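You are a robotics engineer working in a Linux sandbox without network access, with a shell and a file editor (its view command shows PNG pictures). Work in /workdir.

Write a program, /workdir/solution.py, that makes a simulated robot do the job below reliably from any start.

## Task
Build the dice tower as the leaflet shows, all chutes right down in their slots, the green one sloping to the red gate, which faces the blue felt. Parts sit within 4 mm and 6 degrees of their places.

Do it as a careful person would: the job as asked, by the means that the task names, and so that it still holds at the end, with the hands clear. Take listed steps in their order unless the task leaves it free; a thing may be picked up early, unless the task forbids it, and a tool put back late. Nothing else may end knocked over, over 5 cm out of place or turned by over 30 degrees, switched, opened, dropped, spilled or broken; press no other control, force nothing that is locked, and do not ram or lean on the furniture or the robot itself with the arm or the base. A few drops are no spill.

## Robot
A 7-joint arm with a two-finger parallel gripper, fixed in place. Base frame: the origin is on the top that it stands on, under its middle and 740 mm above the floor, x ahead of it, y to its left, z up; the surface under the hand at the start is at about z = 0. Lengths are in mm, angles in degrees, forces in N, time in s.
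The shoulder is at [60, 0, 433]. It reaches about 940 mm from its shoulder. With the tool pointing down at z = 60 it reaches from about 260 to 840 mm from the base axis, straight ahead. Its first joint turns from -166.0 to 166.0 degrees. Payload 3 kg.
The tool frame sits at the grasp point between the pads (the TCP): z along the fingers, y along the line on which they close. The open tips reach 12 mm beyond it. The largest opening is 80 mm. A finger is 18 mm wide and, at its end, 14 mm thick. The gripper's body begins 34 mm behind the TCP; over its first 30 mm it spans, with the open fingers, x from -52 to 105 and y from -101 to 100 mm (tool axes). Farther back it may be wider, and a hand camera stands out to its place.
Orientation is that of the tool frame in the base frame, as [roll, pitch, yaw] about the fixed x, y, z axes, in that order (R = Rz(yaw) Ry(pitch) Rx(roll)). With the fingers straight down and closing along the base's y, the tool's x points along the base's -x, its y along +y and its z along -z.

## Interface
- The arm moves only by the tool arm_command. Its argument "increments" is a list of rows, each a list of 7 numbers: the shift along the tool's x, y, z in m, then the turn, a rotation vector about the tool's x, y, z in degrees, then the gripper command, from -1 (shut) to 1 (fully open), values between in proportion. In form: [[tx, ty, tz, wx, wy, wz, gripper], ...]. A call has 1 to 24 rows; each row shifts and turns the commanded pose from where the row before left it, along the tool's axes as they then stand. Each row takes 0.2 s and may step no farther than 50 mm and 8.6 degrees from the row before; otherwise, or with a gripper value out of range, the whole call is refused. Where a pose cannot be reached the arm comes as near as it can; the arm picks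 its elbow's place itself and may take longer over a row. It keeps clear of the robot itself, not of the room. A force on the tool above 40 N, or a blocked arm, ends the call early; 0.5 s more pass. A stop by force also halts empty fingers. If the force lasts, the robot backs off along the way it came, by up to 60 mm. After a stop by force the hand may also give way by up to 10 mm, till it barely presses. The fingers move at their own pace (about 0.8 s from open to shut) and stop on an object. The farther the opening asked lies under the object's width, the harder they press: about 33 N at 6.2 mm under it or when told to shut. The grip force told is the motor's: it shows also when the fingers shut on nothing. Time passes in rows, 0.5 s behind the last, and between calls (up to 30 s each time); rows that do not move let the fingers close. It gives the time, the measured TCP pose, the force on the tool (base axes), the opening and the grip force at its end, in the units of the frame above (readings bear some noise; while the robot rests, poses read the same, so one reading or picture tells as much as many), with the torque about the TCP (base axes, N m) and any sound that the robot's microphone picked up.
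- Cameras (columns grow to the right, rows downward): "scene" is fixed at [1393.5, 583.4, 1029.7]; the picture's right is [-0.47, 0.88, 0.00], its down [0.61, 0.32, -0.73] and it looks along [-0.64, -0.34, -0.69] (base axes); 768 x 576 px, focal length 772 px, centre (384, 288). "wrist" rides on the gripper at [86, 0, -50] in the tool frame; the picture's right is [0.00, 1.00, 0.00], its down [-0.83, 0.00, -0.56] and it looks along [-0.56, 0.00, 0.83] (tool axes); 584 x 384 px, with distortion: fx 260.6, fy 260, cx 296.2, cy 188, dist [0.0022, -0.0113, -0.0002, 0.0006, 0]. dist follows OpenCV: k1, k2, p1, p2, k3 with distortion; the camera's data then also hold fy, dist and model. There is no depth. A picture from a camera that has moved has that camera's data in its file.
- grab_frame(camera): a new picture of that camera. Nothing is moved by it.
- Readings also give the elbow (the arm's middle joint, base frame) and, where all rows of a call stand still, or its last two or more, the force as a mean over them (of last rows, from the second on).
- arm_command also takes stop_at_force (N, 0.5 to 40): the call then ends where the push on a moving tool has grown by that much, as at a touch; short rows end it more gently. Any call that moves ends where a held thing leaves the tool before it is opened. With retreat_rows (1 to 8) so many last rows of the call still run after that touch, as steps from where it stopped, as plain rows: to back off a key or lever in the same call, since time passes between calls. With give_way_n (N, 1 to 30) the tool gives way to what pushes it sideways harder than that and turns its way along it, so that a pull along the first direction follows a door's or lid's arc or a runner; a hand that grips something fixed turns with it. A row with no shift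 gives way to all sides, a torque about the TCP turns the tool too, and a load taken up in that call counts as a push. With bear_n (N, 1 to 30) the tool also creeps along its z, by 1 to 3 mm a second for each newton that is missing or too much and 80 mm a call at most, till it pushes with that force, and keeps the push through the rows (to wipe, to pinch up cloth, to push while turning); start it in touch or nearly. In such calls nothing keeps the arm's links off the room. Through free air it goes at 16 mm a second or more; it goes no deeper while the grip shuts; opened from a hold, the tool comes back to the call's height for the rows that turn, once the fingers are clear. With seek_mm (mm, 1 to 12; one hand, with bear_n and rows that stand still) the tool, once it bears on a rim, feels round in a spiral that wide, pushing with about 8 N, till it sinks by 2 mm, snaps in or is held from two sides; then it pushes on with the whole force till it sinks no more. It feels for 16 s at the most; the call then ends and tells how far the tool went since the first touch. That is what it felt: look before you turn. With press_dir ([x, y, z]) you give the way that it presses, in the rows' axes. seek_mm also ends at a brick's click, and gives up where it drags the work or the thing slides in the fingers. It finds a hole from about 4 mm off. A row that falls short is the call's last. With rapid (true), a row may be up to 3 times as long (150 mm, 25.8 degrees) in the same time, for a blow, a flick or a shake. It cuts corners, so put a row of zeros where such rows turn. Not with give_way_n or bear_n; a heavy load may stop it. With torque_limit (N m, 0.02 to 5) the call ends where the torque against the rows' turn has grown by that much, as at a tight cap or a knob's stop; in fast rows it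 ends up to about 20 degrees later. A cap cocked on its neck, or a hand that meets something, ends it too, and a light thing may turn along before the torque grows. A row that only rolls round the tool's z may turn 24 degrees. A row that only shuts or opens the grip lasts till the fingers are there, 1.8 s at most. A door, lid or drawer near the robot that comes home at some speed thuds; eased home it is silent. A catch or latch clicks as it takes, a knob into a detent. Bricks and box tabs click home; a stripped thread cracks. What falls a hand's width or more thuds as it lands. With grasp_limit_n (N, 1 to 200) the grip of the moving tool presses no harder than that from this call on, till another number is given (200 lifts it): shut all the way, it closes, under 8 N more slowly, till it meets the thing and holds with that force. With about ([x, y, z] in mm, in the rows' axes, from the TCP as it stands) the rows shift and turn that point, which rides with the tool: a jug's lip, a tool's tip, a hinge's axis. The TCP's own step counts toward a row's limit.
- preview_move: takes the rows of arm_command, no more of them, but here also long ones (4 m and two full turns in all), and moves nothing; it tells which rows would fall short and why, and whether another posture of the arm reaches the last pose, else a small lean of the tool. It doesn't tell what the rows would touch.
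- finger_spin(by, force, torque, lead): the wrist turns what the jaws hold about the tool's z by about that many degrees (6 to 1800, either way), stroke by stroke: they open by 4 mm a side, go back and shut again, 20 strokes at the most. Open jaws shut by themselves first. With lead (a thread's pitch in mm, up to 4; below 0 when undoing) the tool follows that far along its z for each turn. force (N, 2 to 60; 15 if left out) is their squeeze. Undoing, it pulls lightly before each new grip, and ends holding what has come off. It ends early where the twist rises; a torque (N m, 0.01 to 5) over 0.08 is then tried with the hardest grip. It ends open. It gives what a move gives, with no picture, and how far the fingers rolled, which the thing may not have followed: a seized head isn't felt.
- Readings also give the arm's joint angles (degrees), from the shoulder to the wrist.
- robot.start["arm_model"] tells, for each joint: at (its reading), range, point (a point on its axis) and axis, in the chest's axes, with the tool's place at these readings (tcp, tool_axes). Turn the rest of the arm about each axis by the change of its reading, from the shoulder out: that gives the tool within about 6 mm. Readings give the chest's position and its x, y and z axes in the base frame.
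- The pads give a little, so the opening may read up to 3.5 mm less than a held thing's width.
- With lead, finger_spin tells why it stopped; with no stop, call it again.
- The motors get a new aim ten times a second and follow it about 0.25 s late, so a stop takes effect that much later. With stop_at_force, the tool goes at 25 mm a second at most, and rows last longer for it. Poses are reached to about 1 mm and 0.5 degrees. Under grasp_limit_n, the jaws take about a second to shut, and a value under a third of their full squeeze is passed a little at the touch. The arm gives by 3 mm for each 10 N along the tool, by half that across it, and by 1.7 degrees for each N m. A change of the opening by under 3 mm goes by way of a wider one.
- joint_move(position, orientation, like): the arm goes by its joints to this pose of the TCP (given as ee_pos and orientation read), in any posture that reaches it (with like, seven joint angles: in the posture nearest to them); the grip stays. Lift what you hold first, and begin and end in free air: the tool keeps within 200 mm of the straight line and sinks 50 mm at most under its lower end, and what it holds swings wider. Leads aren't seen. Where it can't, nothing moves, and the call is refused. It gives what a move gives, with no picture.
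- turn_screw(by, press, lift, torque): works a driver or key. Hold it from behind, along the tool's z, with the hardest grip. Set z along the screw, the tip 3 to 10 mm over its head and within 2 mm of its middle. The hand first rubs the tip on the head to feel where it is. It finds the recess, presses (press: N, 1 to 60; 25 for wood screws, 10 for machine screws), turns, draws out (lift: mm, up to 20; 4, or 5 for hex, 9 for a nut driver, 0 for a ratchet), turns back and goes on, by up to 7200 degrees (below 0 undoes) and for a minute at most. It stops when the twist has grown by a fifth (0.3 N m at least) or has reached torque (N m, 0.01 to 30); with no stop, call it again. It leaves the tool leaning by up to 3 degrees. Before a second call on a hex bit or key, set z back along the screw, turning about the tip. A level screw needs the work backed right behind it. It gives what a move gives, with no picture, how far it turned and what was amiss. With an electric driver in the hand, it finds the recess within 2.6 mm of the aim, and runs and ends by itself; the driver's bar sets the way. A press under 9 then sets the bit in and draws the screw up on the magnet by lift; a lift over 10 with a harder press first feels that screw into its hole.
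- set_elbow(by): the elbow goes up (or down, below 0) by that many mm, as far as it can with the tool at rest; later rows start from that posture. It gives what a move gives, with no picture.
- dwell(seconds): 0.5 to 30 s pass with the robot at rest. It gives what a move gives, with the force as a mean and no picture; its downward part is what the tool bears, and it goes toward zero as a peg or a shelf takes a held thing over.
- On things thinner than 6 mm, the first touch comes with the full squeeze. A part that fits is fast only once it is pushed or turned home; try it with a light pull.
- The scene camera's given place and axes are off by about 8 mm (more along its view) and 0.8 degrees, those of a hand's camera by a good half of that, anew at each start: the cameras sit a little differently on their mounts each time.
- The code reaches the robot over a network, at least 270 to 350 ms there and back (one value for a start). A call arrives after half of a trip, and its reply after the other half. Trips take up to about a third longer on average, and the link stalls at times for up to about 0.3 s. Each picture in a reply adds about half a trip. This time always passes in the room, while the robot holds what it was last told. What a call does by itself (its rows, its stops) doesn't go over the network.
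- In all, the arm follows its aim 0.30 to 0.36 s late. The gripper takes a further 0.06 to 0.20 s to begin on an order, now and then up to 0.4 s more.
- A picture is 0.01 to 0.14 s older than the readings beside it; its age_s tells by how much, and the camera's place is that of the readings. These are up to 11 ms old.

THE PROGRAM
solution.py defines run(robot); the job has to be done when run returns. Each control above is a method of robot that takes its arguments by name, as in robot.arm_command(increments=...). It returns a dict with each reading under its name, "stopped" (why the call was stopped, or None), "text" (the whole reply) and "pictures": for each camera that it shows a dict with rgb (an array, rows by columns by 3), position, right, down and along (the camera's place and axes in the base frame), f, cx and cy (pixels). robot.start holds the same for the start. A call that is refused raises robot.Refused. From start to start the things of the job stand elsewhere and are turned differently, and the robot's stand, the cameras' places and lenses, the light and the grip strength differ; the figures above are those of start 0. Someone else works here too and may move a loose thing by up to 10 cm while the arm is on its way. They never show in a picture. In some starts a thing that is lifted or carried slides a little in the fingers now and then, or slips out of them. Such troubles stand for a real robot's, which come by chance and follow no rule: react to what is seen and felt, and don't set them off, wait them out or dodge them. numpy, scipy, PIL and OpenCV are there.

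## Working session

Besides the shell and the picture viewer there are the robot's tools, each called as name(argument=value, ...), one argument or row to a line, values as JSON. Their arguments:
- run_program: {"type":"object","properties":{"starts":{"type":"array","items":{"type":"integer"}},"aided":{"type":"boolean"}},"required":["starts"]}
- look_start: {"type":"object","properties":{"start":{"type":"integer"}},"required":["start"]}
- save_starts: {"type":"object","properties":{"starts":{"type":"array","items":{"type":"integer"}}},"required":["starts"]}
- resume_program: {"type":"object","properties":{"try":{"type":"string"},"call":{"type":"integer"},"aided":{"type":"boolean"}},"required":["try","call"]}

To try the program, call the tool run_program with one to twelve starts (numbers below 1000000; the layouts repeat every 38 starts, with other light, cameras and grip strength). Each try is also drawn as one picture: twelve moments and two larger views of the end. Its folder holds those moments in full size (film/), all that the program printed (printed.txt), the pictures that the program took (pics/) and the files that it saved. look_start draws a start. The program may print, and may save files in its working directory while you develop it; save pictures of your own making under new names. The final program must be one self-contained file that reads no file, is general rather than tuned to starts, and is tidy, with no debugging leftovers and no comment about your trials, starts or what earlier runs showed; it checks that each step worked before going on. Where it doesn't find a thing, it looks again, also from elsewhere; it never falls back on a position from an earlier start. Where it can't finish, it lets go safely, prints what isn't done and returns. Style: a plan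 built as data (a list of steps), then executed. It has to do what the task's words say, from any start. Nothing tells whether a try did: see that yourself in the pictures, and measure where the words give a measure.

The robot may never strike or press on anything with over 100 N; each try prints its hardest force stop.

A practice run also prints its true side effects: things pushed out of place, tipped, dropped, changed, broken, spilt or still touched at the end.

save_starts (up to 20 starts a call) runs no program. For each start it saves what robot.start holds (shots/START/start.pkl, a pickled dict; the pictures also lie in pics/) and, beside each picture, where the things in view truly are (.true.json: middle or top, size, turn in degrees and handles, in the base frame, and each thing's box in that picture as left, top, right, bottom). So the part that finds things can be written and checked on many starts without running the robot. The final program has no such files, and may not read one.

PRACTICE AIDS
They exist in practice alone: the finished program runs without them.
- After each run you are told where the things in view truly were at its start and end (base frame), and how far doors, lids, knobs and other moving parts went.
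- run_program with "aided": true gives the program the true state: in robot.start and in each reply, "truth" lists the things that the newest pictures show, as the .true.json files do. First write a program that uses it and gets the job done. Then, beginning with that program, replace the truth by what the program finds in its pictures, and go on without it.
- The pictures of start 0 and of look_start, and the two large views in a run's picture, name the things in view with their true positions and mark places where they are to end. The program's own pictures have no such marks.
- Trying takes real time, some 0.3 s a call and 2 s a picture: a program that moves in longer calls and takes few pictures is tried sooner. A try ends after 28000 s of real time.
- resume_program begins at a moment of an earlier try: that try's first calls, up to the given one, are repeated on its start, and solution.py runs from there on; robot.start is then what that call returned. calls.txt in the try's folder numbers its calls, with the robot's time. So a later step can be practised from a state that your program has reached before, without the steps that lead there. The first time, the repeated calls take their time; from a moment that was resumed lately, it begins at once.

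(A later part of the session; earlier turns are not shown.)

```bash
cd /workdir && cat src/g_room.py
```

```text
# ------------------------------------------------------------------- knowing the work place

SHAPES = {"base": BASE, "leaflet": LEAFLET, "chute tray": CHUTE_TRAY, "wall tray": WALL_TRAY, "crown": CROWN,
          "first side wall": SIDE_WALL, "second side wall": SIDE_WALL, "green chute": LONG_CHUTE,
          "first yellow chute": SHORT_CHUTE, "second yellow chute": SHORT_CHUTE,
          "red wall": RED_WALL, "blue wall": BLUE_WALL}
# The tray that a plate comes on, and its slot in that tray's rack.
RACKS = {"first side wall": ("chute tray", -55, -65), "second side wall": ("chute tray", -55, 5),
         "green chute": ("chute tray", 55, 75), "first yellow chute": ("chute tray", 55, 5),
         "second yellow chute": ("chute tray", 55, -65),
         "red wall": ("wall tray", -55, -65), "blue wall": ("wall tray", -55, 5)}
TRAYS = ("chute tray", "wall tray")
RACK_TOPS = (("chute tray", -55, -30), ("chute tray", 55, 40), ("chute tray", 55, -30), ("wall tray", -55, -30))
PAINT = {SIDE_WALL: "sand", LONG_CHUTE: "green", SHORT_CHUTE: "yellow", RED_WALL: "red", BLUE_WALL: "blue", CROWN: "stone"}
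FLOOR = grid(span(2000, 81), -205 * 1.2 ** np.arange(14), 0)       # past the table's front edge, in the table's frame
DOWN = ry(180)
RAISED = (-15, 0, 115, 0, 105, 0)          # joints 2 to 7 with the hand high and the elbow over the shoulder
# Sets of views, each a choice of turns from the outward direction, of elevations and of distances.
WIDE_VIEWS = [((0, 25, -25), (75, 62, 50, 40), (400, 470, 340)), ((90, -90, 60, -60, 120, -120), (60, 50, 40), (400, 470, 340))]
CLOSE_VIEWS = [((0, 25, -25), (85, 72, 55, 40), (200, 250, 310)), ((80, 110, 50), (55, 65, 42), (200, 250, 310)),
               ((-80, -110, -50), (55, 65, 42), (200, 250, 310))]


def up(mm):
    return shift(0, 0, mm)


def viewpoint(target, azimuth, elevation, distance):
    """The tool pose from which the wrist camera looks at a point."""
    return shift(*target) @ rz(azimuth) @ ry(90 + elevation) @ rz(90) @ up(-distance) @ inv(MOUNT)


def outward(point, *turns):
    """Compass directions, counted from the one that leads from the shoulder to a point."""
    return [heading(point - SHOULDER) + turn for turn in turns]


def lying(shape):
    """The ways in which a part can lie on the table, with its top toward x."""
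    return [ry(90) @ rz(turn) for turn in ((90, -90, 0, 180) if shape is CROWN else (90, -90))]


def stances_of(shape):
    """All the ways in which a part is likely to come to rest."""
    return lying(shape) + [np.eye(4), DOWN] * (shape is CROWN)


def covering_balls(shape, pose):
    radius = max(10.0, shape.half.min())
    axes = [middle + span(max(half - radius / 2, 0), int(np.ceil(half / radius)))
            if half > radius else middle for middle, half in zip(shape.middle, shape.half)]
    centres = apply(pose, grid(*axes))
    return np.c_[centres, np.full(len(centres), radius)]


class Room:
    """Keeps track of where the things are, looks at them, and moves the arm between them."""

    def __init__(self, robot):
        self.hand = Hand(robot)
        self.things = {name: Thing(name, shape) for name, shape in SHAPES.items()}
        self.correction = {"wrist": np.eye(4), "scene": np.eye(4)}
        self.white = {}
        self.margin = 25.0
        self.limits = []
        self.racked = set(RACKS)
        self.built = []

    # ---- what is where

    @property
    def tower(self):
        return self.things["base"].pose @ TOWER

    def known(self, without=()):
        return [thing for thing in self.things.values() if thing.pose is not None and thing.name not in without]

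    def table_frame(self):
        """From the kit's row on the table: x leads from tray to tray, y toward the leaflet (a mirrored frame will do)."""
        first, second, leaflet = (self.things[name].pose[:3, 3] for name in (*TRAYS, "leaflet"))
        along = unit(second - first)
        back = unit(leaflet - first - along * ((leaflet - first) @ along))
        return frame(np.array([along, back, Z]).T, first)

    def fence(self):
        """Boxes behind the leaflet and past both trays: the arm stays over the table, for walls may stand there."""
        table = self.table_frame()
        leaflet, tray = (apply(inv(table), self.things[name].pose[:3, 3]) for name in ("leaflet", TRAYS[1]))
        return [(table @ shift(x, y), np.full(3, 2000.0))
                for x, y in ((0, leaflet[1] + 2230), (-2400, 0), (tray[0] + 2400, 0))]

    def boxes(self, without=()):
        out = list(self.limits)
        for thing in self.known(without):
            if thing.shape is LEAFLET:
                out.append((thing.pose @ BOARD @ shift(0, 60, 148), np.array([210, 60, 150]) + self.margin + 3))
            elif thing.name in TRAYS:
                out.append((thing.pose @ up(6), np.array([125, 130, 6]) + self.margin))
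                out.append((thing.pose @ shift(-55, -30, 13), np.array([37, 48, 13]) + self.margin))
            elif not thing.held:
                out.append(thing.box(self.margin))
        return out

    def in_hand(self):
        return next((thing for thing in self.known() if thing.held), None)

    def load(self):
        part = self.in_hand()
        return np.r_[finger_balls(self.hand.opening), covering_balls(part.shape, part.pose) if part else NO_LOAD]

    def set_pose(self, name, pose):
        """Notes a thing's new place, and that of all that stands in it."""
        thing = self.things[name]
        for part, (tray, x, y) in RACKS.items():
            if tray == name and part in self.racked:
                self.things[part].pose = pose @ shift(x, y, TRAY_FLOOR)
        if name == "base":
            for part in self.built:
                self.things[part].pose = pose @ inv(thing.pose) @ self.things[part].pose
        thing.pose = pose

    def solid(self, points, without):
        """Which of some points lie in the table or in a thing on it."""
        return np.any([points[:, 2] <= 0] + [thing.shape.contains(apply(inv(thing.pose), points))
                                             for thing in self.known(without)], 0)

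    def is_clear(self, points, without):
        return not self.solid(points, [without]).any()

    def ground(self, point):
        """The height of the table under a point, or of the tray, rack or base that stands there."""
        heights = np.array([TRAY_FLOOR, 12, 18, 26, 27.5])
        return heights[self.solid(point * [1, 1, 0] + np.outer(heights - 0.2, Z), [*RACKS, "crown"])].max(initial=0)

    # ---- moving and looking

    def carrying_risk(self, points):
        """Grows where it is unwise to carry things: toward the table's front edge, and high up."""
        return 7 * ramp(-apply(inv(self.table_frame()), points)[..., 1], -20, 150) ** 2 + 8 * ramp(points[..., 2], 280, 600)

    def go(self, q):
        for margin in (30.0, 15.0):
            way = route(self.hand.q, q, self.boxes(), self.load(), margin, self.in_hand() and self.carrying_risk)
            if way:
                for posture in way:
                    self.hand.hop(posture)
                self.hand.rest()
                return
        raise OutOfReach("no free way for the arm")

    def picture(self, camera="wrist", data=None):
        data = data or self.hand.order("grab_frame", camera=camera)["pictures"][camera]
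        return Picture(data, self.correction[camera], self.hand.q, self.hand.opening, camera == "wrist",
                       self.white.get(camera))

    def look(self, target, azimuths, elevations, distances, thing=None):
        """Takes a wrist picture of a point from the handiest of the given views; earlier ones are preferred."""
        boxes, load, best, posture = self.boxes(), self.load(), -np.inf, None
        views = [(0.01 * i + 0.06 * j + 0.12 * k, viewpoint(target, azimuth, elevation, distance))
                 for (i, azimuth), (j, elevation), (k, distance)
                 in itertools.product(enumerate(azimuths), enumerate(elevations), enumerate(distances))]
        for cost, pose in sorted(views, key=lambda view: view[0]):
            if worth(1.0) - cost < best:
                break
            cost += max(0, 1 - room_at([pose], boxes, load) / 22)
            value, _, q = best_posture([[pose]], boxes, self.hand.q, load, step=7.0)
            if thing is not None and value - cost > best:
                cost += 1.5 * self.hidden_share(thing, (pose @ MOUNT)[:3, 3])
            if value - cost > best:
                best, posture = value - cost, q
        if posture is None:
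            raise OutOfReach("no place to look from")
        self.go(posture)
        return self.picture()

    def hidden_share(self, thing, eye):
        points = apply(thing.pose, thing.shape.points[::7])
        hidden = np.zeros(len(points), bool)
        for other in self.known([thing.name]):
            if not other.held:
                hidden |= other.shape.hides(apply(inv(other.pose), eye), apply(inv(other.pose), points))
        return hidden.mean()

    def measure(self, name, pictures, doubt, enough, pivot=(0, 0, 0)):
        """Refines a thing's place by its edges, if they are found well enough; tells whether they were."""
        thing = self.things[name]
        found = Thing(name, thing.shape, thing.pose, thing.held)
        result = fit(pictures, found, self.known([name]), doubt, pivot)
        if result.quality >= enough:
            self.set_pose(name, found.pose)
        return result.quality >= enough

    def confirm_base(self, picture):
        """Tells whether a picture shows the base near its place; a small change counts only in part."""
        before = self.things["base"].pose
        if not self.measure("base", [picture], (1.5, 1.5, 0, 0, 0, 0.7), 0.45, TOWER[:3, 3]):
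            return False
        distance, angle = gap(before @ TOWER, self.tower)
        if distance < 2.3 and angle < 1.5:
            self.set_pose("base", before)
            self.measure("base", [picture], (0.15, 0.15, 0, 0, 0, 0.12), 0.0, TOWER[:3, 3])
        return True

    # ---- finding the kit

    def mask_leaflet(self, pictures):
        """Keeps the leaflet's drawings from being taken for the parts that they show."""
        pose = self.things["leaflet"].pose
        for picture in pictures if pose is not None else ():
            picture.block(apply(pose, on_board(span(210, 9), span(148, 7) + 148)))

    def survey(self):
        """Finds the large things in the scene camera's pictures, with the arm raised out of their way."""
        hand, start = self.hand, self.hand.robot.start["pictures"]["scene"]
        pictures = [self.picture("scene", start)]
        self.white["scene"] = pictures[0].white
        eye, along = pictures[0].pose[:3, 3], pictures[0].pose[:3, 2]
        middle = eye - along * eye[2] / along[2]
        area = middle + grid(span(480, 17), span(480, 17), (0, 160))

        def in_view(q):
            view = Picture(start, np.eye(4), q, 80, False, self.white["scene"])
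            return view.free[view.index(view.project(area))].mean()

        hand.move(up(max(0, 440 - hand.aim[2, 3])) @ hand.aim)
        wanted = ["leaflet", "base", *TRAYS]
        raised = sorted((np.r_[azimuth, RAISED] for azimuth in outward(middle, 0, 30, -30)), key=in_view, reverse=True)
        for q, enough in zip(raised, (0.75, 0.7, 0.58)):
            hand.hop(q)
            hand.rest()
            pictures.append(self.picture("scene"))
            for name in list(wanted):
                pose, quality = SIGNS[name].spot(pictures, middle, 700)
                trace("spot", name, quality)
                if quality > enough:
                    self.set_pose(name, pose)
                    wanted.remove(name)
                self.mask_leaflet(pictures)
            if not wanted:
                self.limits = self.fence()
                return
        raise Trouble("cannot find the " + " and the ".join(wanted))

    def overview(self, point, turns=(0, 45, -45, 90, -90)):
        picture = self.look(point, outward(point, *turns), (75, 62, 50), (400, 470, 340))
        self.white.setdefault("wrist", picture.white)
        return picture

    def locate(self, name):
        """Finds a thing near its last known place from above, and measures it roughly."""
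        thing = self.things[name]
        centre = apply(thing.pose, thing.shape.middle)
        pictures = []
        for turns in ((0, 45, -45, 90, -90), (70, 110, 140), (-70, -110, -140)):
            pictures.append(self.overview(centre, turns))
            if name != "leaflet":
                self.mask_leaflet(pictures[-1:])
            pose, quality = SIGNS[name].spot(pictures, centre, 200, step=7.0)
            trace("spot", name, quality)
            if quality > 0.55:
                found = Thing(name, thing.shape, pose)
                if fit(pictures, found, [], (5, 5, 0, 0, 0, 2.5)).quality > 0.45 or quality > 0.72:
                    self.set_pose(name, found.pose)
                    return pictures
        raise Trouble(f"cannot find the {name}")

    def spot_crown(self, picture, around, radius):
        self.mask_leaflet([picture])
        pose, quality = SIGNS["crown"].spot([picture], around, radius, (TRAY_FLOOR, 0), step=7.0)
        trace("spot crown", quality)
        if quality < 0.8:
            return False
        pose, _ = SIGNS["crown"].spot([picture], pose[:3, 3], 50, (self.ground(pose[:3, 3]),), step=4.0)
        self.things["crown"].pose = pose
        return self.measure("crown", [picture], (3, 3, 0, 0, 0, 3), 0.3)

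    def calibrate_camera(self):
        """Measures the wrist camera's mount on the base, then finds all things again with that camera."""
        base = self.things["base"]
        self.correction["wrist"][:] = np.eye(4)
        overviews = self.locate("base")
        target = apply(base.pose, (-25, 0, 28))
        pictures = [self.look(target, outward(target, *turns), elevations, (165, 200, 240))
                    for turns, elevations in (((0, 20, -20), (85, 75)), ((80, 100, 60), (60, 70)),
                                              ((-80, -100, -60), (60, 70)), ((0, 25, -25), (42, 50)))]
        quality = calibrate(pictures, base, self.correction["wrist"])
        trace("calibrate", quality, untwist(self.correction["wrist"]))
        if min(quality) < 0.35:
            raise Trouble("the pictures of the base do not agree")
        self.locate("leaflet")
        overviews = self.locate("wall tray") + overviews + self.locate("chute tray")
        any(self.spot_crown(picture, self.things["wall tray"].pose[:3, 3], 420) for picture in overviews)
        self.margin, self.limits = 2.0, self.fence()


    # ---- finding a part that has gone astray

    def seek_in(self, part, views, around, radius):
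        """Takes such of some views as the arm can reach; if they show the part, notes its rough pose and returns them."""
        pictures = []
        for turns, elevations, distances in views:
            with contextlib.suppress(OutOfReach):
                pictures.append(self.look(around, outward(around, *turns), elevations, distances))
        if len(pictures) < 2:
            return None
        alike = [apply(other.pose, other.shape.points) for other in self.known([part.name]) if other.shape is part.shape]
        if part.shape is BLUE_WALL:
            alike.append(apply(self.things["base"].pose, np.c_[FELT, np.full(4, TRAY_FLOOR)]))
        if part.shape is CROWN:
            alike.append(apply(self.table_frame(), FLOOR))
        searched = [copy.copy(picture) for picture in pictures]
        for picture in searched:
            picture.free = picture.free.copy()
            for points in alike:
                picture.block(points)
        self.mask_leaflet(searched)
        pose, quality = silhouette(part.shape, PAINT[part.shape]).seek(searched, around, radius,
                                                                      lying(part.shape) + [np.eye(4), DOWN])
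        trace("seek", part.name, quality, pose is not None and apply(pose, part.shape.middle))
        if quality < 0.6:
            return None
        part.pose = pose
        return pictures

    def inspect(self, part):
        """Measures from close by how a part lies; returns the pictures, or None and forgets its pose if it isn't there."""
        middle = part.shape.middle
        pictures = self.seek_in(part, CLOSE_VIEWS, apply(part.pose, middle), 90)
        if pictures:
            turned = [part.pose @ shift(*middle) @ turn @ shift(*-middle) for turn in (rx(0), rx(180), ry(180), rz(180))]
            part.pose, quality = best_fit(pictures, part, turned, self.known([part.name]), ([4] * 6, [2] * 6, [1] * 6), middle)
            trace("inspect", quality, apply(part.pose, middle), part.pose[2, :3])
            if quality > 0.52:
                return pictures
        part.pose = None
        return None

    def seek(self, part, last_seen):
        """Finds a part wherever and however it lies: round the place where it was last seen, then all over the table."""
        pictures = self.inspect(part) if part.pose is not None else None
        for around in [last_seen] + [self.things[name].pose[:3, 3] for name in ("base", *TRAYS, "leaflet")]:
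            if not pictures and self.seek_in(part, WIDE_VIEWS, around * [1, 1, 0], 320):
                pictures = self.inspect(part)
        if not pictures:
            raise Trouble(f"cannot find the {part.name}")
        return pictures
```

```bash
cd /workdir && awk -F'[][]' '$2>=60 && $2<=160' runs/033_start122/trace.txt | cut -c1-220 | grep -v TRUTH | head -120
```

```text
[60] STOP arm_command stopped in row 16: the force on the tool changed by as much  [0.60 0.00 1.10] [-0.06 -0.04 -0.05]
[60] feel True [ 0.  -1.2] 18.20 [ 0.72 -1.05 18.2  -0.    0.09  0.1 ]
[61] STOP arm_command stopped in row 14: the force on the tool changed by as much  [1.30 -0.50 1.00] [-0.05 0.01 -0.04]
[61] feel True [0.  1.2] 18.40 [-2.53  0.92 18.4  -0.09  0.09  0.25]
[62] STOP arm_command stopped in row 16: the force on the tool changed by as much  [-0.50 0.40 0.90] [0.01 -0.02 -0.03]
[62] feel True [-3.6  0. ] 20.00 [-6.11 -1.27 20.   -0.    0.09  0.2 ]
[63] STOP arm_command stopped in row 18: the force on the tool changed by as much  [0.40 -0.40 0.20] [0.03 -0.05 0.02]
[63] feel True [3.6 0. ] 20.00 [ 1.07 -0.01 20.   -0.    0.09  0.2 ]
[64] STOP arm_command stopped in row 18: the force on the tool changed by as much  [0.50 0.20 0.70] [-0.02 -0.02 -0.02]
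[64] feel True [-1.2 -1.2] 19.90 [-2.76 -1.67 19.9  -0.    0.09  0.2 ]
[65] STOP arm_command stopped in row 14: the force on the tool changed by as much  [-0.40 0.70 1.20] [-0.01 -0.03 0.01]
[65] feel True [-1.2  1.2] 19.70 [-4.03  0.23 19.7  -0.    0.19  0.2 ]
[66] STOP arm_command stopped in row 16: the force on the tool changed by as much  [0.50 -0.20 0.60] [0.01 -0.02 0.02]
[66] feel True [ 1.2 -1.2] 19.90 [-1.42 -2.02 19.9  -0.    0.19  0.2 ]
[67] STOP arm_command stopped in row 15: the force on the tool changed by as much  [-0.10 0.00 -0.30] [0.02 0.01 -0.03]
[67] feel True [1.2 1.2] 19.80 [-0.7   0.69 19.8  -0.    0.09  0.2 ]
[68] STOP arm_command stopped in row 18: the force on the tool changed by as much  [-0.50 0.70 0.70] [0.06 0.02 -0.02]
[68] feel True [-4.8  0. ] 19.70 [-6.57 -1.34 19.7  -0.    0.19  0.2 ]
[69] STOP arm_command stopped in row 22: the force on the tool changed by as much  [0.90 -0.30 0.40] [-0.01 -0.04 0.00]
[69] feel True [4.8 0. ] 19.70 [ 2.84  0.24 19.7  -0.    0.09  0.2 ]
[70] STOP arm_command stopped in row 20: the force on the tool changed by as much  [0.20 -0.30 0.50] [0.02 -0.05 0.01]
[70] feel True [-2.4 -1.2] 19.70 [-4.98 -1.34 19.7  -0.    0.09  0.2 ]
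[71] STOP arm_command stopped in row 14: the force on the tool changed by as much  [0.00 0.20 0.90] [-0.01 0.01 0.01]
[71] feel True [-2.4  1.2] 19.30 [-4.87  0.84 19.3  -0.    0.09  0.2 ]
[72] STOP arm_command stopped in row 18: the force on the tool changed by as much  [-0.10 -0.10 1.20] [-0.02 -0.01 0.00]
[72] feel True [ 2.4 -1.2] 19.70 [-0.25 -2.31 19.7  -0.    0.19  0.2 ]
[73] STOP arm_command stopped in row 13: the force on the tool changed by as much  [-0.40 -0.40 1.60] [-0.01 -0.04 0.01]
[73] feel True [2.4 1.2] 19.30 [ 0.44 -0.01 19.3  -0.    0.09  0.2 ]
[74] STOP arm_command stopped in row 21: the force on the tool changed by as much  [0.70 -0.80 0.60] [0.00 0.03 0.06]
[74] feel True [-6.  0.] 19.50 [-6.81 -0.79 19.5  -0.09  0.09  0.15]
[75] STOP arm_command stopped in row 23: the force on the tool changed by as much  [0.90 0.10 2.10] [-0.04 0.00 -0.01]
[75] feel True [6. 0.] 19.40 [ 5.31  0.03 19.4  -0.    0.09  0.2 ]
[76] STOP arm_command stopped in row 17: the force on the tool changed by as much  [0.30 -0.30 0.70] [-0.02 -0.02 0.00]
[76] feel True [ 0.  -2.4] 19.20 [-0.74 -2.25 19.2  -0.    0.09  0.2 ]
[77] STOP arm_command stopped in row 17: the force on the tool changed by as much  [0.90 -0.10 0.10] [0.00 0.00 -0.02]
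[77] feel True [0.  2.4] 19.30 [-1.54  2.25 19.3  -0.    0.09  0.1 ]
[78] STOP arm_command stopped in row 18: the force on the tool changed by as much  [0.30 0.10 1.10] [-0.05 -0.01 0.02]
[78] feel True [-3.6 -1.2] 19.00 [-4.43 -0.96 19.   -0.09  0.09  0.15]
[79] STOP arm_command stopped in row 15: the force on the tool changed by as much  [0.20 0.20 1.70] [-0.03 -0.01 -0.04]
[79] feel True [-3.6  1.2] 19.10 [-4.52  1.25 19.1  -0.    0.09  0.2 ]
[80] STOP arm_command stopped in row 20: the force on the tool changed by as much  [0.10 0.20 1.70] [0.01 0.01 -0.01]
[80] feel True [ 3.6 -1.2] 19.20 [ 2.22 -1.57 19.2  -0.    0.19  0.2 ]
[81] STOP arm_command stopped in row 15: the force on the tool changed by as much  [0.70 0.10 1.30] [-0.01 -0.02 -0.02]
[81] feel True [3.6 1.2] 19.10 [ 1.9   1.19 19.1  -0.    0.09  0.2 ]
[82] STOP arm_command stopped in row 22: the force on the tool changed by as much  [-0.40 0.00 0.40] [-0.02 -0.01 -0.02]
[82] feel True [-7.2  0. ] 19.10 [-7.51 -0.07 19.1  -0.    0.19  0.2 ]
[83] STOP arm_command stopped in row 24: the force on the tool changed by as much  [-0.30 -0.20 0.30] [0.02 0.01 0.00]
[83] feel True [7.2 0. ] 19.00 [ 7.83  0.65 19.   -0.    0.19  0.2 ]
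[84] STOP arm_command stopped in row 21: the force on the tool changed by as much  [0.00 -0.60 0.60] [0.04 -0.05 0.00]
[84] feel True [-1.2 -2.4] 19.10 [-0.72 -2.47 19.1  -0.    0.19  0.2 ]
[85] STOP arm_command stopped in row 17: the force on the tool changed by as much  [-0.60 -0.40 0.50] [-0.04 -0.02 0.02]
[85] feel True [-1.2  2.4] 18.70 [-0.28  2.24 18.7  -0.    0.09  0.2 ]
[86] STOP arm_command stopped in row 17: the force on the tool changed by as much  [0.60 0.20 1.50] [-0.02 -0.01 -0.01]
[86] feel True [ 1.2 -2.4] 19.00 [ 2.33 -2.23 19.   -0.    0.09  0.2 ]
[87] STOP arm_command stopped in row 16: the force on the tool changed by as much  [0.80 0.60 0.80] [-0.02 -0.01 -0.03]
[87] feel True [1.2 2.4] 18.80 [ 2.41  2.7  18.8  -0.    0.09  0.2 ]
[88] STOP arm_command stopped in row 22: the force on the tool changed by as much  [0.30 0.30 0.60] [-0.06 -0.04 0.02]
[88] feel True [-8.4  0. ] 18.90 [-6.59 -0.8  18.9  -0.    0.09  0.2 ]
[90] STOP arm_command stopped in row 5: the force on the tool changed by as much a [-0.10 0.10 1.30] [0.01 0.00 0.00]
[90] feel True [8.4 0. ] 18.60 [11.49 -0.69 18.6  -0.    0.19  0.2 ]
[92] STOP arm_command stopped in row 4: the force on the tool changed by as much a [0.50 0.50 2.20] [-0.02 0.01 0.03]
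[92] feel True [-4.8 -1.2] 18.70 [-3.48 -0.65 18.7  -0.09  0.09  0.25]
[93] STOP arm_command stopped in row 22: the force on the tool changed by as much  [-0.10 -0.60 1.50] [-0.04 -0.02 0.02]
[93] feel True [-4.8  1.2] 18.80 [-2.18  1.62 18.8  -0.    0.09  0.1 ]
[94] STOP arm_command stopped in row 21: the force on the tool changed by as much  [-0.60 0.20 1.00] [0.00 0.01 0.00]
[94] feel True [ 4.8 -1.2] 18.60 [ 7.36 -1.08 18.6  -0.    0.09  0.1 ]
[95] STOP arm_command stopped in row 15: the force on the tool changed by as much  [-0.40 0.20 0.50] [-0.01 0.01 0.00]
[95] feel True [4.8 1.2] 18.60 [ 7.21  0.66 18.6  -0.    0.09  0.1 ]
[96] STOP arm_command stopped in row 19: the force on the tool changed by as much  [-0.40 -0.10 0.80] [-0.02 0.01 -0.01]
[96] feel True [-2.4 -2.4] 18.40 [-0.43 -3.48 18.4  -0.09  0.09  0.15]
[97] STOP arm_command stopped in row 17: the force on the tool changed by as much  [-1.30 0.60 1.20] [0.02 -0.03 -0.02]
[97] feel True [-2.4  2.4] 18.50 [-0.28  1.61 18.5  -0.    0.09  0.2 ]
[98] STOP arm_command stopped in row 18: the force on the tool changed by as much  [0.50 0.00 1.40] [0.03 -0.03 -0.01]
[98] feel True [ 2.4 -2.4] 18.40 [ 5.47 -3.19 18.4  -0.    0.19  0.2 ]
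[99] STOP arm_command stopped in row 16: the force on the tool changed by as much  [1.00 0.10 0.10] [0.03 -0.03 0.01]
[99] feel True [2.4 2.4] 18.30 [ 4.81  1.68 18.3  -0.    0.09  0.2 ]
[100] STOP arm_command stopped in row 24: the force on the tool changed by as much  [-0.40 -0.20 1.40] [0.03 0.01 0.02]
[100] feel True [-9.6  0. ] 18.40 [-5.45 -0.55 18.4  -0.    0.09  0.2 ]
[102] STOP arm_command stopped in row 5: the force on the tool changed by as much a [-0.20 0.70 1.20] [-0.02 -0.04 -0.01]
[102] feel True [9.6 0. ] 18.00 [ 8.75 -1.66 18.   -0.    0.09  0.2 ]
[103] STOP arm_command stopped in row 24: the force on the tool changed by as much  [-0.30 -0.20 0.60] [-0.01 0.02 -0.01]
[103] feel True [-6.  -1.2] 17.80 [-8.2  -1.83 17.8  -0.    0.09  0.2 ]
[104] STOP arm_command stopped in row 17: the force on the tool changed by as much  [0.50 -0.50 1.30] [0.01 -0.04 -0.01]
[104] feel True [-6.   1.2] 17.80 [-6.58 -0.13 17.8  -0.09  0.09  0.15]
[105] STOP arm_command stopped in row 21: the force on the tool changed by as much  [0.40 -0.10 0.30] [-0.01 0.02 0.01]
[105] feel True [ 6.  -1.2] 17.90 [ 4.13 -3.12 17.9  -0.09  0.09  0.15]
[106] STOP arm_command stopped in row 15: the force on the tool changed by as much  [0.30 -0.40 0.50] [0.01 0.00 -0.02]
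[106] feel True [6.  1.2] 17.80 [ 4.49  0.42 17.8  -0.    0.09  0.2 ]
[107] STOP arm_command stopped in row 24: the force on the tool changed by as much  [-0.20 0.20 0.20] [-0.06 -0.03 0.01]
[107] feel True [-10.8   0. ] 17.60 [-12.66  -2.22  17.6   -0.     0.09   0.1 ]
[109] STOP arm_command stopped in row 7: the force on the tool changed by as much a [0.20 -0.40 0.80] [-0.02 -0.01 0.01]
[109] feel True [10.8  0. ] 17.60 [ 8.09 -1.12 17.6  -0.    0.09  0.2 ]
[111] STOP arm_command stopped in row 6: the force on the tool changed by as much a [0.60 0.00 0.30] [0.02 -0.03 0.02]
[111] feel True [-12.   0.] 17.80 [-13.94  -1.87  17.8   -0.09   0.19   0.15]
[113] STOP arm_command stopped in row 9: the force on the tool changed by as much a [0.00 1.20 -0.20] [0.04 -0.04 -0.01]
[113] feel True [12.  0.] 17.70 [ 9.98 -1.76 17.7  -0.    0.09  0.2 ]
[115] STOP arm_command stopped in row 5: the force on the tool changed by as much a [0.10 0.70 1.40] [0.03 0.02 -0.02]
[115] feel True [-3.6 -2.4] 17.60 [-7.28 -2.6  17.6   0.35  0.19  0.2 ]
[116] STOP arm_command stopped in row 22: the force on the tool changed by as much  [0.10 0.30 1.10] [-0.02 0.00 0.01]
[116] feel True [-3.6  2.4] 17.60 [-6.36  0.22 17.6  -0.09  0.09  0.15]
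[117] STOP arm_command stopped in row 19: the force on the tool changed by as much  [0.30 0.70 0.40] [0.00 0.00 0.00]
[117] feel True [ 3.6 -2.4] 17.70 [ 0.86 -4.31 17.7  -0.17  0.09  0.2 ]
[118] STOP arm_command stopped in row 16: the force on the tool changed by as much  [0.30 -0.20 0.90] [0.02 0.02 -0.01]
[118] feel True [3.6 2.4] 17.20 [ 0.95  0.62 17.2  -0.17  0.09  0.2 ]
[123] press 0 -4.99
[123] TROUBLE Trouble('the first side wall is gone from its place')
[123] NOTE recover False
[125] ==== step 3 stand the first side wall t 414.30 cpu 25.75
[126]   hop [ 40.   23.1   1.3 102.8  -8.7  71.9 -20. ] [513.1 364.  310.3] 0.30 417.20
[128] pic 17 wrist
[129]   hop [ 16.3  14.9  14.9 121.6 -10.7  45.9 -62. ] [550.8 283.5 289.8] 0.30 421.50
[131] pic 18 wrist
[131] seek first side wall 0.96 [609.86 452.67  21.2 ]
[132]   hop [ 39.5  63.3   3.   59.7  -9.4  72.2 -19.3] [612.7 458.7 139.1] 0.30 429.70
[134] pic 19 wrist
[135]   hop [ 27.2  51.8  12.   85.9 -13.   43.4 -75.5] [623.3 428.6 135.8] 0.30 434.30
[137] pic 20 wrist
[138]   hop [44.5 48.7 -3.7 90.7  3.5 40.2 50.1] [582.3 457.6 136.2] 0.30 440.70
[140] pic 21 wrist
[140] seek first side wall 0.96 [610.53 453.33  20.36]
```

```bash
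cd /workdir && awk -F'[][]' '$2>=72 && $2<=90' runs/033_start129/trace.txt | cut -c1-220 ; echo; cat runs/033_start129/stops.txt | head -30 | cut -c1-400; echo; awk -F'[][]' '$2>=52 && $2<=68' runs/033_start130/trace.txt | cut -c1-220;  cat runs/033_start130/stops.txt | head -20 | cut -c1-400
```

```text
[75] closed 4.60
[76] pic 20 wrist
[76] in hand [ 0.47  0.76 -1.59 -0.03 -0.08 -0.03]
[79] pic 21 wrist
[79]   TRUTH held slotted side wall err(tool) [0.76 0.29 0.26] tilt 0 est 0.01 yaw -139.00 est -139.33
[80]   hop [   6.3  -12.9    8.5  166.7  150.1   -7.6 -178.1] [317.4   1.  235.1] 4.60 179.80
[80] REFUSED joint_move it found no way there; nothing moved [   6.3  -12.9    8.5  166.7  150.1   -7.6 -178.1] [  66.09  -21.25  -39.32  168.55   43.74   -0.35 -107.48]
[80] NOTE hop by rows
[81] REFUSED joint_move it found no way there; nothing moved [ 104.3  -32.3  -71.6  150.   116.8  -20.8 -185.2] [  75.25   -8.    -45.71  142.71   74.11    4.   -139.6 ]
[81] NOTE hop by rows
[82] REFUSED joint_move it found no way there; nothing moved [ 119.8  -34.1  -81.9  130.3  107.3  -23.9 -187.6] [ 46.21  16.3  -19.83 135.42  31.43  28.8  -94.  ]
[82] NOTE hop by rows
[84] TROUBLE Trouble('the arm fell short')
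[84] NOTE recover False
[85] ==== step 4 stand the second side wall t 197.10 cpu 25.75
[85] REFUSED joint_move it found no way there; nothing moved [ 143.   -38.5  -97.8  109.8  120.7  -33.1 -208.9] [ 105.51  -21.8   -68.48  149.91   61.22   -3.45 -135.73]
[85] NOTE hop by rows
[86] REFUSED joint_move it found no way there; nothing moved [ 123.3  -37.3  -80.2  136.2  107.5  -20.5 -189.9] [  96.09  -14.62  -59.12  136.74   71.13    6.39 -145.96]
[86] NOTE hop by rows
[87] REFUSED joint_move it found no way there; nothing moved [ 129.   -47.6  -76.9  122.5  105.6  -28.6 -200.2] [  68.88    8.06  -38.04  137.28   34.76   33.28 -102.01]
[87] NOTE hop by rows
[90]   hop [ 57.8  18.1 -31.  134.9  37.8  30.7 -98.2] [522.  227.3 215.9] 4.60 215.30

time: 120.4
ee_pos: [585.2, 229.9, 166.4]
orientation: [-179.8, -30.2, 93.5]
ft_force: [-1.6, 0.2, 1.8]
wrist_torque: [0.04, 0.09, 0.0]
grip_width: 4.6
gripper_force: 35.1
joint angles: [-7.7, 32.8, 27.8, 123.8, 37.8, 24.9, 67.5]
elbow: [295.9, 6.6, 660.1]
joints allow a turn about the tool's z of: [60.0, -340.0]
chest position: [-0.1, 0.1, 433.1]
chest axes: [[1.0, 0.0, 0.0], [0.0, 1.0, 0.0], [0.0, 0.0, 1.0]]
stopped in row 4: the force on the tool changed by as much as was asked; the commanded pose now lies on the row's line, as far along as the tool got

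time: 133.9
ee_pos: [586.5, 231.4, 198.0]
orientation: [-179.7, -30.2, 93.4]
ft_force: [0.6, 0.5, 0.5]
wrist_torque: [0.0, 0.03, 0.03]
grip_width: 0.1
gripper_force: 27.2
joint angles: [-7.4, 28.2, 27.4, 124.6, 37.7, 28.3, 69.7]
elbow: [273.1, 8.6, 679.0]
joints allow a turn about the tool's z of: [60.0, -350.0]
chest position: [-0.1, 0.1, 433.1]
chest axes: [[1.0, 0.0, 0.0], [0.0, 1.0, 0.0], [0.0, 0.0, 1.0]]
stopped in row 11: the force on the tool changed by as much as was asked; the commanded pose now lies on the row's line, as far along as the tool got

time: 195.6
ee_pos: [591.2, 264.4, 390.4]

[55] pic 16 wrist
[55]   TRUTH held slotted side wall err(tool) [ 1.   -0.39  0.1 ] tilt 2 est 2.12 yaw 84.00 est 83.72
[55]   fit 20 base  pics [16] q 0.75 n 291 [ 0.58 -0.29  0.   -0.    0.   -0.04] [0.1  0.11 0.   0.   0.   0.09]
[55]   fit 21 base  pics [16] q 0.74 n 291 [ 0.14 -0.15  0.   -0.   -0.   -0.08] [0.09 0.09 0.   0.   0.   0.07]
[57] STOP arm_command stopped in row 8: the force on the tool changed by as much a [-0.60 0.80 0.50] [0.01 -0.02 -0.01]
[57] feel True [0. 0.] 1.54 [-0.22 -0.61  1.54 -0.98 -1.39 -0.29]
[62] STOP arm_command stopped in row 8: the force on the tool changed by as much a [0.90 1.30 0.90] [-0.01 -0.02 0.00]
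[62] press 0 1.62
[63] TROUBLE Trouble('the arm fell short')
[63] NOTE recover False
[64] ==== step 3 stand the first side wall t 147.40 cpu 25.48
[68] STOP arm_command stopped in row 10: the force on the tool changed by as much  [1.00 0.50 1.40] [-0.01 0.01 0.04]
[68] press 0 1.28
time: 130.3
ee_pos: [406.5, 245.7, 161.3]
orientation: [-179.0, 11.4, -96.2]
ft_force: [-0.6, 0.8, 0.5]
wrist_torque: [0.01, -0.02, -0.01]
grip_width: 4.4
gripper_force: 42.3
joint angles: [163.6, -44.0, -119.0, 130.7, 114.2, -32.4, -171.1]
elbow: [319.6, -1.1, 631.5]
joints allow a turn about the tool's z of: [290.0, -40.0]
chest position: [-0.0, 0.2, 433.1]
chest axes: [[1.0, 0.0, 0.0], [0.0, 1.0, 0.0], [0.0, 0.0, 1.0]]
stopped in row 8: the force on the tool changed by as much as was asked; the commanded pose now lies on the row's line, as far along as the tool got

time: 143.8
ee_pos: [413.4, 253.6, 197.0]
orientation: [-178.6, 12.0, -96.1]
ft_force: [0.9, 1.3, 0.9]
wrist_torque: [-0.01, -0.02, 0.0]
grip_width: 0.0
```

```bash
cd /workdir && awk -F'[][]' '$2>=28 && $2<=60' runs/033_start122/trace.txt | cut -c1-200; python3 pv.py 033_start122 15 16 2>&1 | tail -2; cat pv.py show.py
```

```text
[28] pic 10 wrist
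[28] spot chute tray 0.99
[28]   fit 12 chute tray  pics [10] q 0.60 n 230 [ 3.26  1.24  0.   -0.    0.   -3.18] [0.23 0.24 0.   0.   0.   0.14]
[28] spot crown 0.99
[28]   fit 13 crown  pics [9] q 0.61 n 153 [ 0.65 -0.82  0.    0.   -0.   -0.01] [0.22 0.3  0.   0.   0.   0.45]
[28] ==== step 2 set the base to hand t 55.80 cpu 13.88
[28] reach 1.00
[28] ==== step 3 stand the first side wall t 55.80 cpu 13.98
[29]   hop [ 16.2  58.   10.5  60.    1.4  53.1 -47.9] [799.9 331.2 241.5] 80.00 60.10
[31] pic 11 wrist
[31]   fit 14 first side wall  pics [11] q 0.77 n 235 [ 1.53  0.85  0.01 -0.04 -0.04  0.52] [0.23 0.32 0.1  0.13 0.08 0.33]
[31]   fit 15 first side wall  pics [11] q 0.51 n 234 [-0.56  0.74  0.01  0.04  0.03 -0.05] [0.28 0.47 0.1  0.15 0.09 0.42]
[31] grip first side wall [  0.     0.   157.57  46.59  -0.   173.87] 5 0.16 [33.69 65.53 -9.45 58.18 -0.87 27.91 19.  ]
[32]   hop [ 27.2  49.9  -7.4  69.3  -6.5  34.9 -11.3] [843.5 304.7 314.8] 80.00 66.80
[33]   hop [ 34.3  65.7 -10.4  58.    0.6  28.1  18.5] [826.8 399.8 211.1] 80.00 68.80
[36] pic 12 wrist
[36]   fit 16 first side wall  pics [12] q 0.75 n 102 [-0.01 -0.56  0.01 -0.04 -0.01 -0.32] [0.54 0.24 0.1  0.08 0.09 0.2 ]
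[36]   fit 17 first side wall  pics [11 12] q 0.75 n 336 [-0.16  0.07 -0.03  0.   -0.03 -0.12] [0.19 0.2  0.09 0.07 0.08 0.16]
[39] closed 4.60
[40] pic 13 wrist
[40] in hand [-0.14  0.21  0.67  0.03 -0.09 -0.18]
[43] pic 14 wrist
[43]   TRUTH held slotted side wall err(tool) [14.63  0.72 26.38] tilt 1 est 0.20 yaw -168.00 est -166.97
[44]   hop [ 21.5  31.5   5.9 103.4  12.2  23.4 -11.3] [704.6 330.8 288.7] 3.70 89.50
[45]   hop [ -1.5  33.4  38.9 118.7  19.2  28.5 -93.7] [529.7 398.7 224. ] 3.70 92.60
[47] pic 15 wrist
[47]   TRUTH held slotted side wall err(tool) [12.41 -1.52 27.84] tilt 3 est 0.25 yaw -71.00 est -71.63
[47]   fit 18 base  pics [15] q 0.65 n 78 [-0.9  -0.43  0.   -0.    0.    0.1 ] [0.16 0.26 0.   0.   0.   0.36]
[47]   fit 19 base  pics [15] q 0.45 n 76 [-0.1  -0.04  0.    0.    0.    0.02] [0.13 0.13 0.   0.   0.   0.12]
[49] STOP arm_command stopped in row 4: the force on the tool changed by as much a [-0.40 0.20 -1.00] [0.04 -0.03 0.02]
[52] pic 16 wrist
[52]   TRUTH held slotted side wall err(tool) [11.45 -1.13 26.89] tilt 3 est 0.25 yaw -71.00 est -71.62
[52]   fit 20 base  pics [16] q 0.65 n 79 [-0.53 -0.55  0.   -0.    0.   -0.04] [0.16 0.25 0.   0.   0.   0.36]
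[52]   fit 21 base  pics [16] q 0.59 n 79 [-0.12 -0.07  0.    0.    0.    0.03] [0.12 0.13 0.   0.   0.   0.11]
[53] STOP arm_command stopped in row 8: the force on the tool changed by as much a [0.30 -0.20 1.10] [0.03 0.01 -0.02]
[53] feel True [0. 0.] 49.72 [-0.56  0.11 49.72 -0.09  0.09 -0.25]
[55] STOP arm_command stopped in row 16: the force on the tool changed by as much  [0.40 0.90 0.90] [0.03 -0.05 0.00]
[55] ledge 29.72
[56] STOP arm_command stopped in row 19: the force on the tool changed by as much  [-0.30 -0.40 0.70] [-0.02 0.01 -0.02]
[56] feel True [-1.2  0. ] 20.10 [-2.06  0.42 20.1  -0.    0.09  0.2 ]
[57] STOP arm_command stopped in row 16: the force on the tool changed by as much  [-0.10 -0.50 0.50] [-0.02 -0.03 0.00]
[57] feel True [1.2 0. ] 20.00 [ 0.73  0.85 20.   -0.    0.09  0.2 ]
[58] STOP arm_command stopped in row 16: the force on the tool changed by as much  [0.50 0.30 0.60] [-0.02 -0.01 -0.03]
[58] feel True [-2.4  0. ] 20.00 [-3.58  0.3  20.   -0.    0.09  0.1 ]
[59] STOP arm_command stopped in row 18: the force on the tool changed by as much  [0.80 0.40 1.10] [-0.01 -0.03 -0.02]
[59] feel True [2.4 0. ] 18.50 [ 1.26  0.24 18.5  -0.    0.09  0.1 ]
[60] STOP arm_command stopped in row 16: the force on the tool changed by as much  [0.60 0.00 1.10] [-0.06 -0.04 -0.05]
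[60] feel True [ 0.  -1.2] 18.20 [ 0.72 -1.05 18.2  -0.    0.09  0.1 ]
      ~~~~~~~~~~~~~~~~~~~~~~~~~~~~~~~~~~~~~~~~~^^^
IndexError: list index out of range
"""pv.py run n n n : tiles of raw pictures"""
import sys,glob,cv2,numpy as np
d=glob.glob(f'/workdir/runs/{sys.argv[1]}*')[0]; ims=[]
for n in sys.argv[2:]:
    f=glob.glob(f'{d}/pics/{int(n):03d}_*.png')[0]; im=cv2.imread(f)
    im=(255*(im/255)**.75).astype(np.uint8)
    im=im[::-1,::-1].copy() if 'wrist' in f else cv2.resize(im,(584,384))
    cv2.putText(im,n,(5,25),0,.8,(0,255,255),2); ims.append(im)
c=2 if len(ims)<=4 else 3
ims+=[np.zeros_like(ims[0])]*(-len(ims)%c)
cv2.imwrite('/workdir/v/a.jpg',np.vstack([np.hstack(ims[i:i+c]) for i in range(0,len(ims),c)]))
"""show.py run f12 p7 ... : overlays of fits / plain pictures"""
import sys,glob,pickle
from k import *
def rundir(r): return glob.glob(f'/workdir/runs/{r}*')[0]
def getpic(d,n,corr=None):
    x=pickle.load(open(f'{d}/p{n:03d}.pkl','rb')); data=dict(x['data'],rgb=cv2.imdecode(x['png'],1))
    p=Picture(data,x['corr'] if corr is None else corr,x['q'],x['opening'],x['camera']=='wrist',x['white']); p.x=x; p.n=n; return p
def getfits(d):
    out={}
    with open(f'{d}/fits.pkl','rb') as f:
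        while True:
            try: x=pickle.load(f); out[x['id']]=x
            except EOFError: return out
def mk(name,pose,held):
    t=Thing(name,SHAPES[name],pose); t.held=held; return t
def draw(p,things=(),others=(),S=1.6,gamma=.75):
    im=cv2.resize((255*(p.rgb[:,:,::-1]/255)**gamma).astype(np.uint8),None,fx=S,fy=S,interpolation=cv2.INTER_CUBIC)
    for t in things:
        e=find_edges(p,t,list(others),np.zeros(3),3)
        if e is None: continue
        miss,w=nearest_steps(e,np.zeros(len(e.pixels)),.8)
        for u,m,ww in zip(e.pixels,miss,w):
            cv2.circle(im,tuple(np.round(((u+.5)*S-.5)*8).astype(int).tolist()),7,(0,255,0) if ww>.25 else (255,0,255),-1,cv2.LINE_AA,3)
    if p.tool is not None: im=im[::-1,::-1].copy()
    else: im=cv2.resize(im,(int(584*S),int(384*S)))
    cv2.putText(im,str(p.n),(5,25),0,.8,(0,255,255),2)
    return im
def tile(ims,name='v/a.jpg',cols=None):
    cols=cols or (1 if len(ims)==1 else 2 if len(ims)<=4 else 3)
    ims=ims+[np.zeros_like(ims[0])]*(-len(ims)%cols)
    cv2.imwrite('/workdir/'+name,np.vstack([np.hstack(ims[i:i+cols]) for i in range(0,len(ims),cols)]))
if __name__=='__main__':
    d=rundir(sys.argv[1]); ims=[]; S=1.4 if len(sys.argv)<=6 else 1.0
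    for a in sys.argv[2:]:
        if a[0]=='f':
            F=getfits(d); fs=[F[int(i)] for i in a[1:].split(',')]; f=fs[0]
            ims.append(draw(getpic(d,f['pics'][-1],f['corr']),[mk(g['name'],g['after'],g['held']) for g in fs],[mk(*o) for o in f['others'] if o[0] not in [g['name'] for g in fs]],S))
        else: ims.append(draw(getpic(d,int(a[1:])),S=S))
    tile(ims)
```

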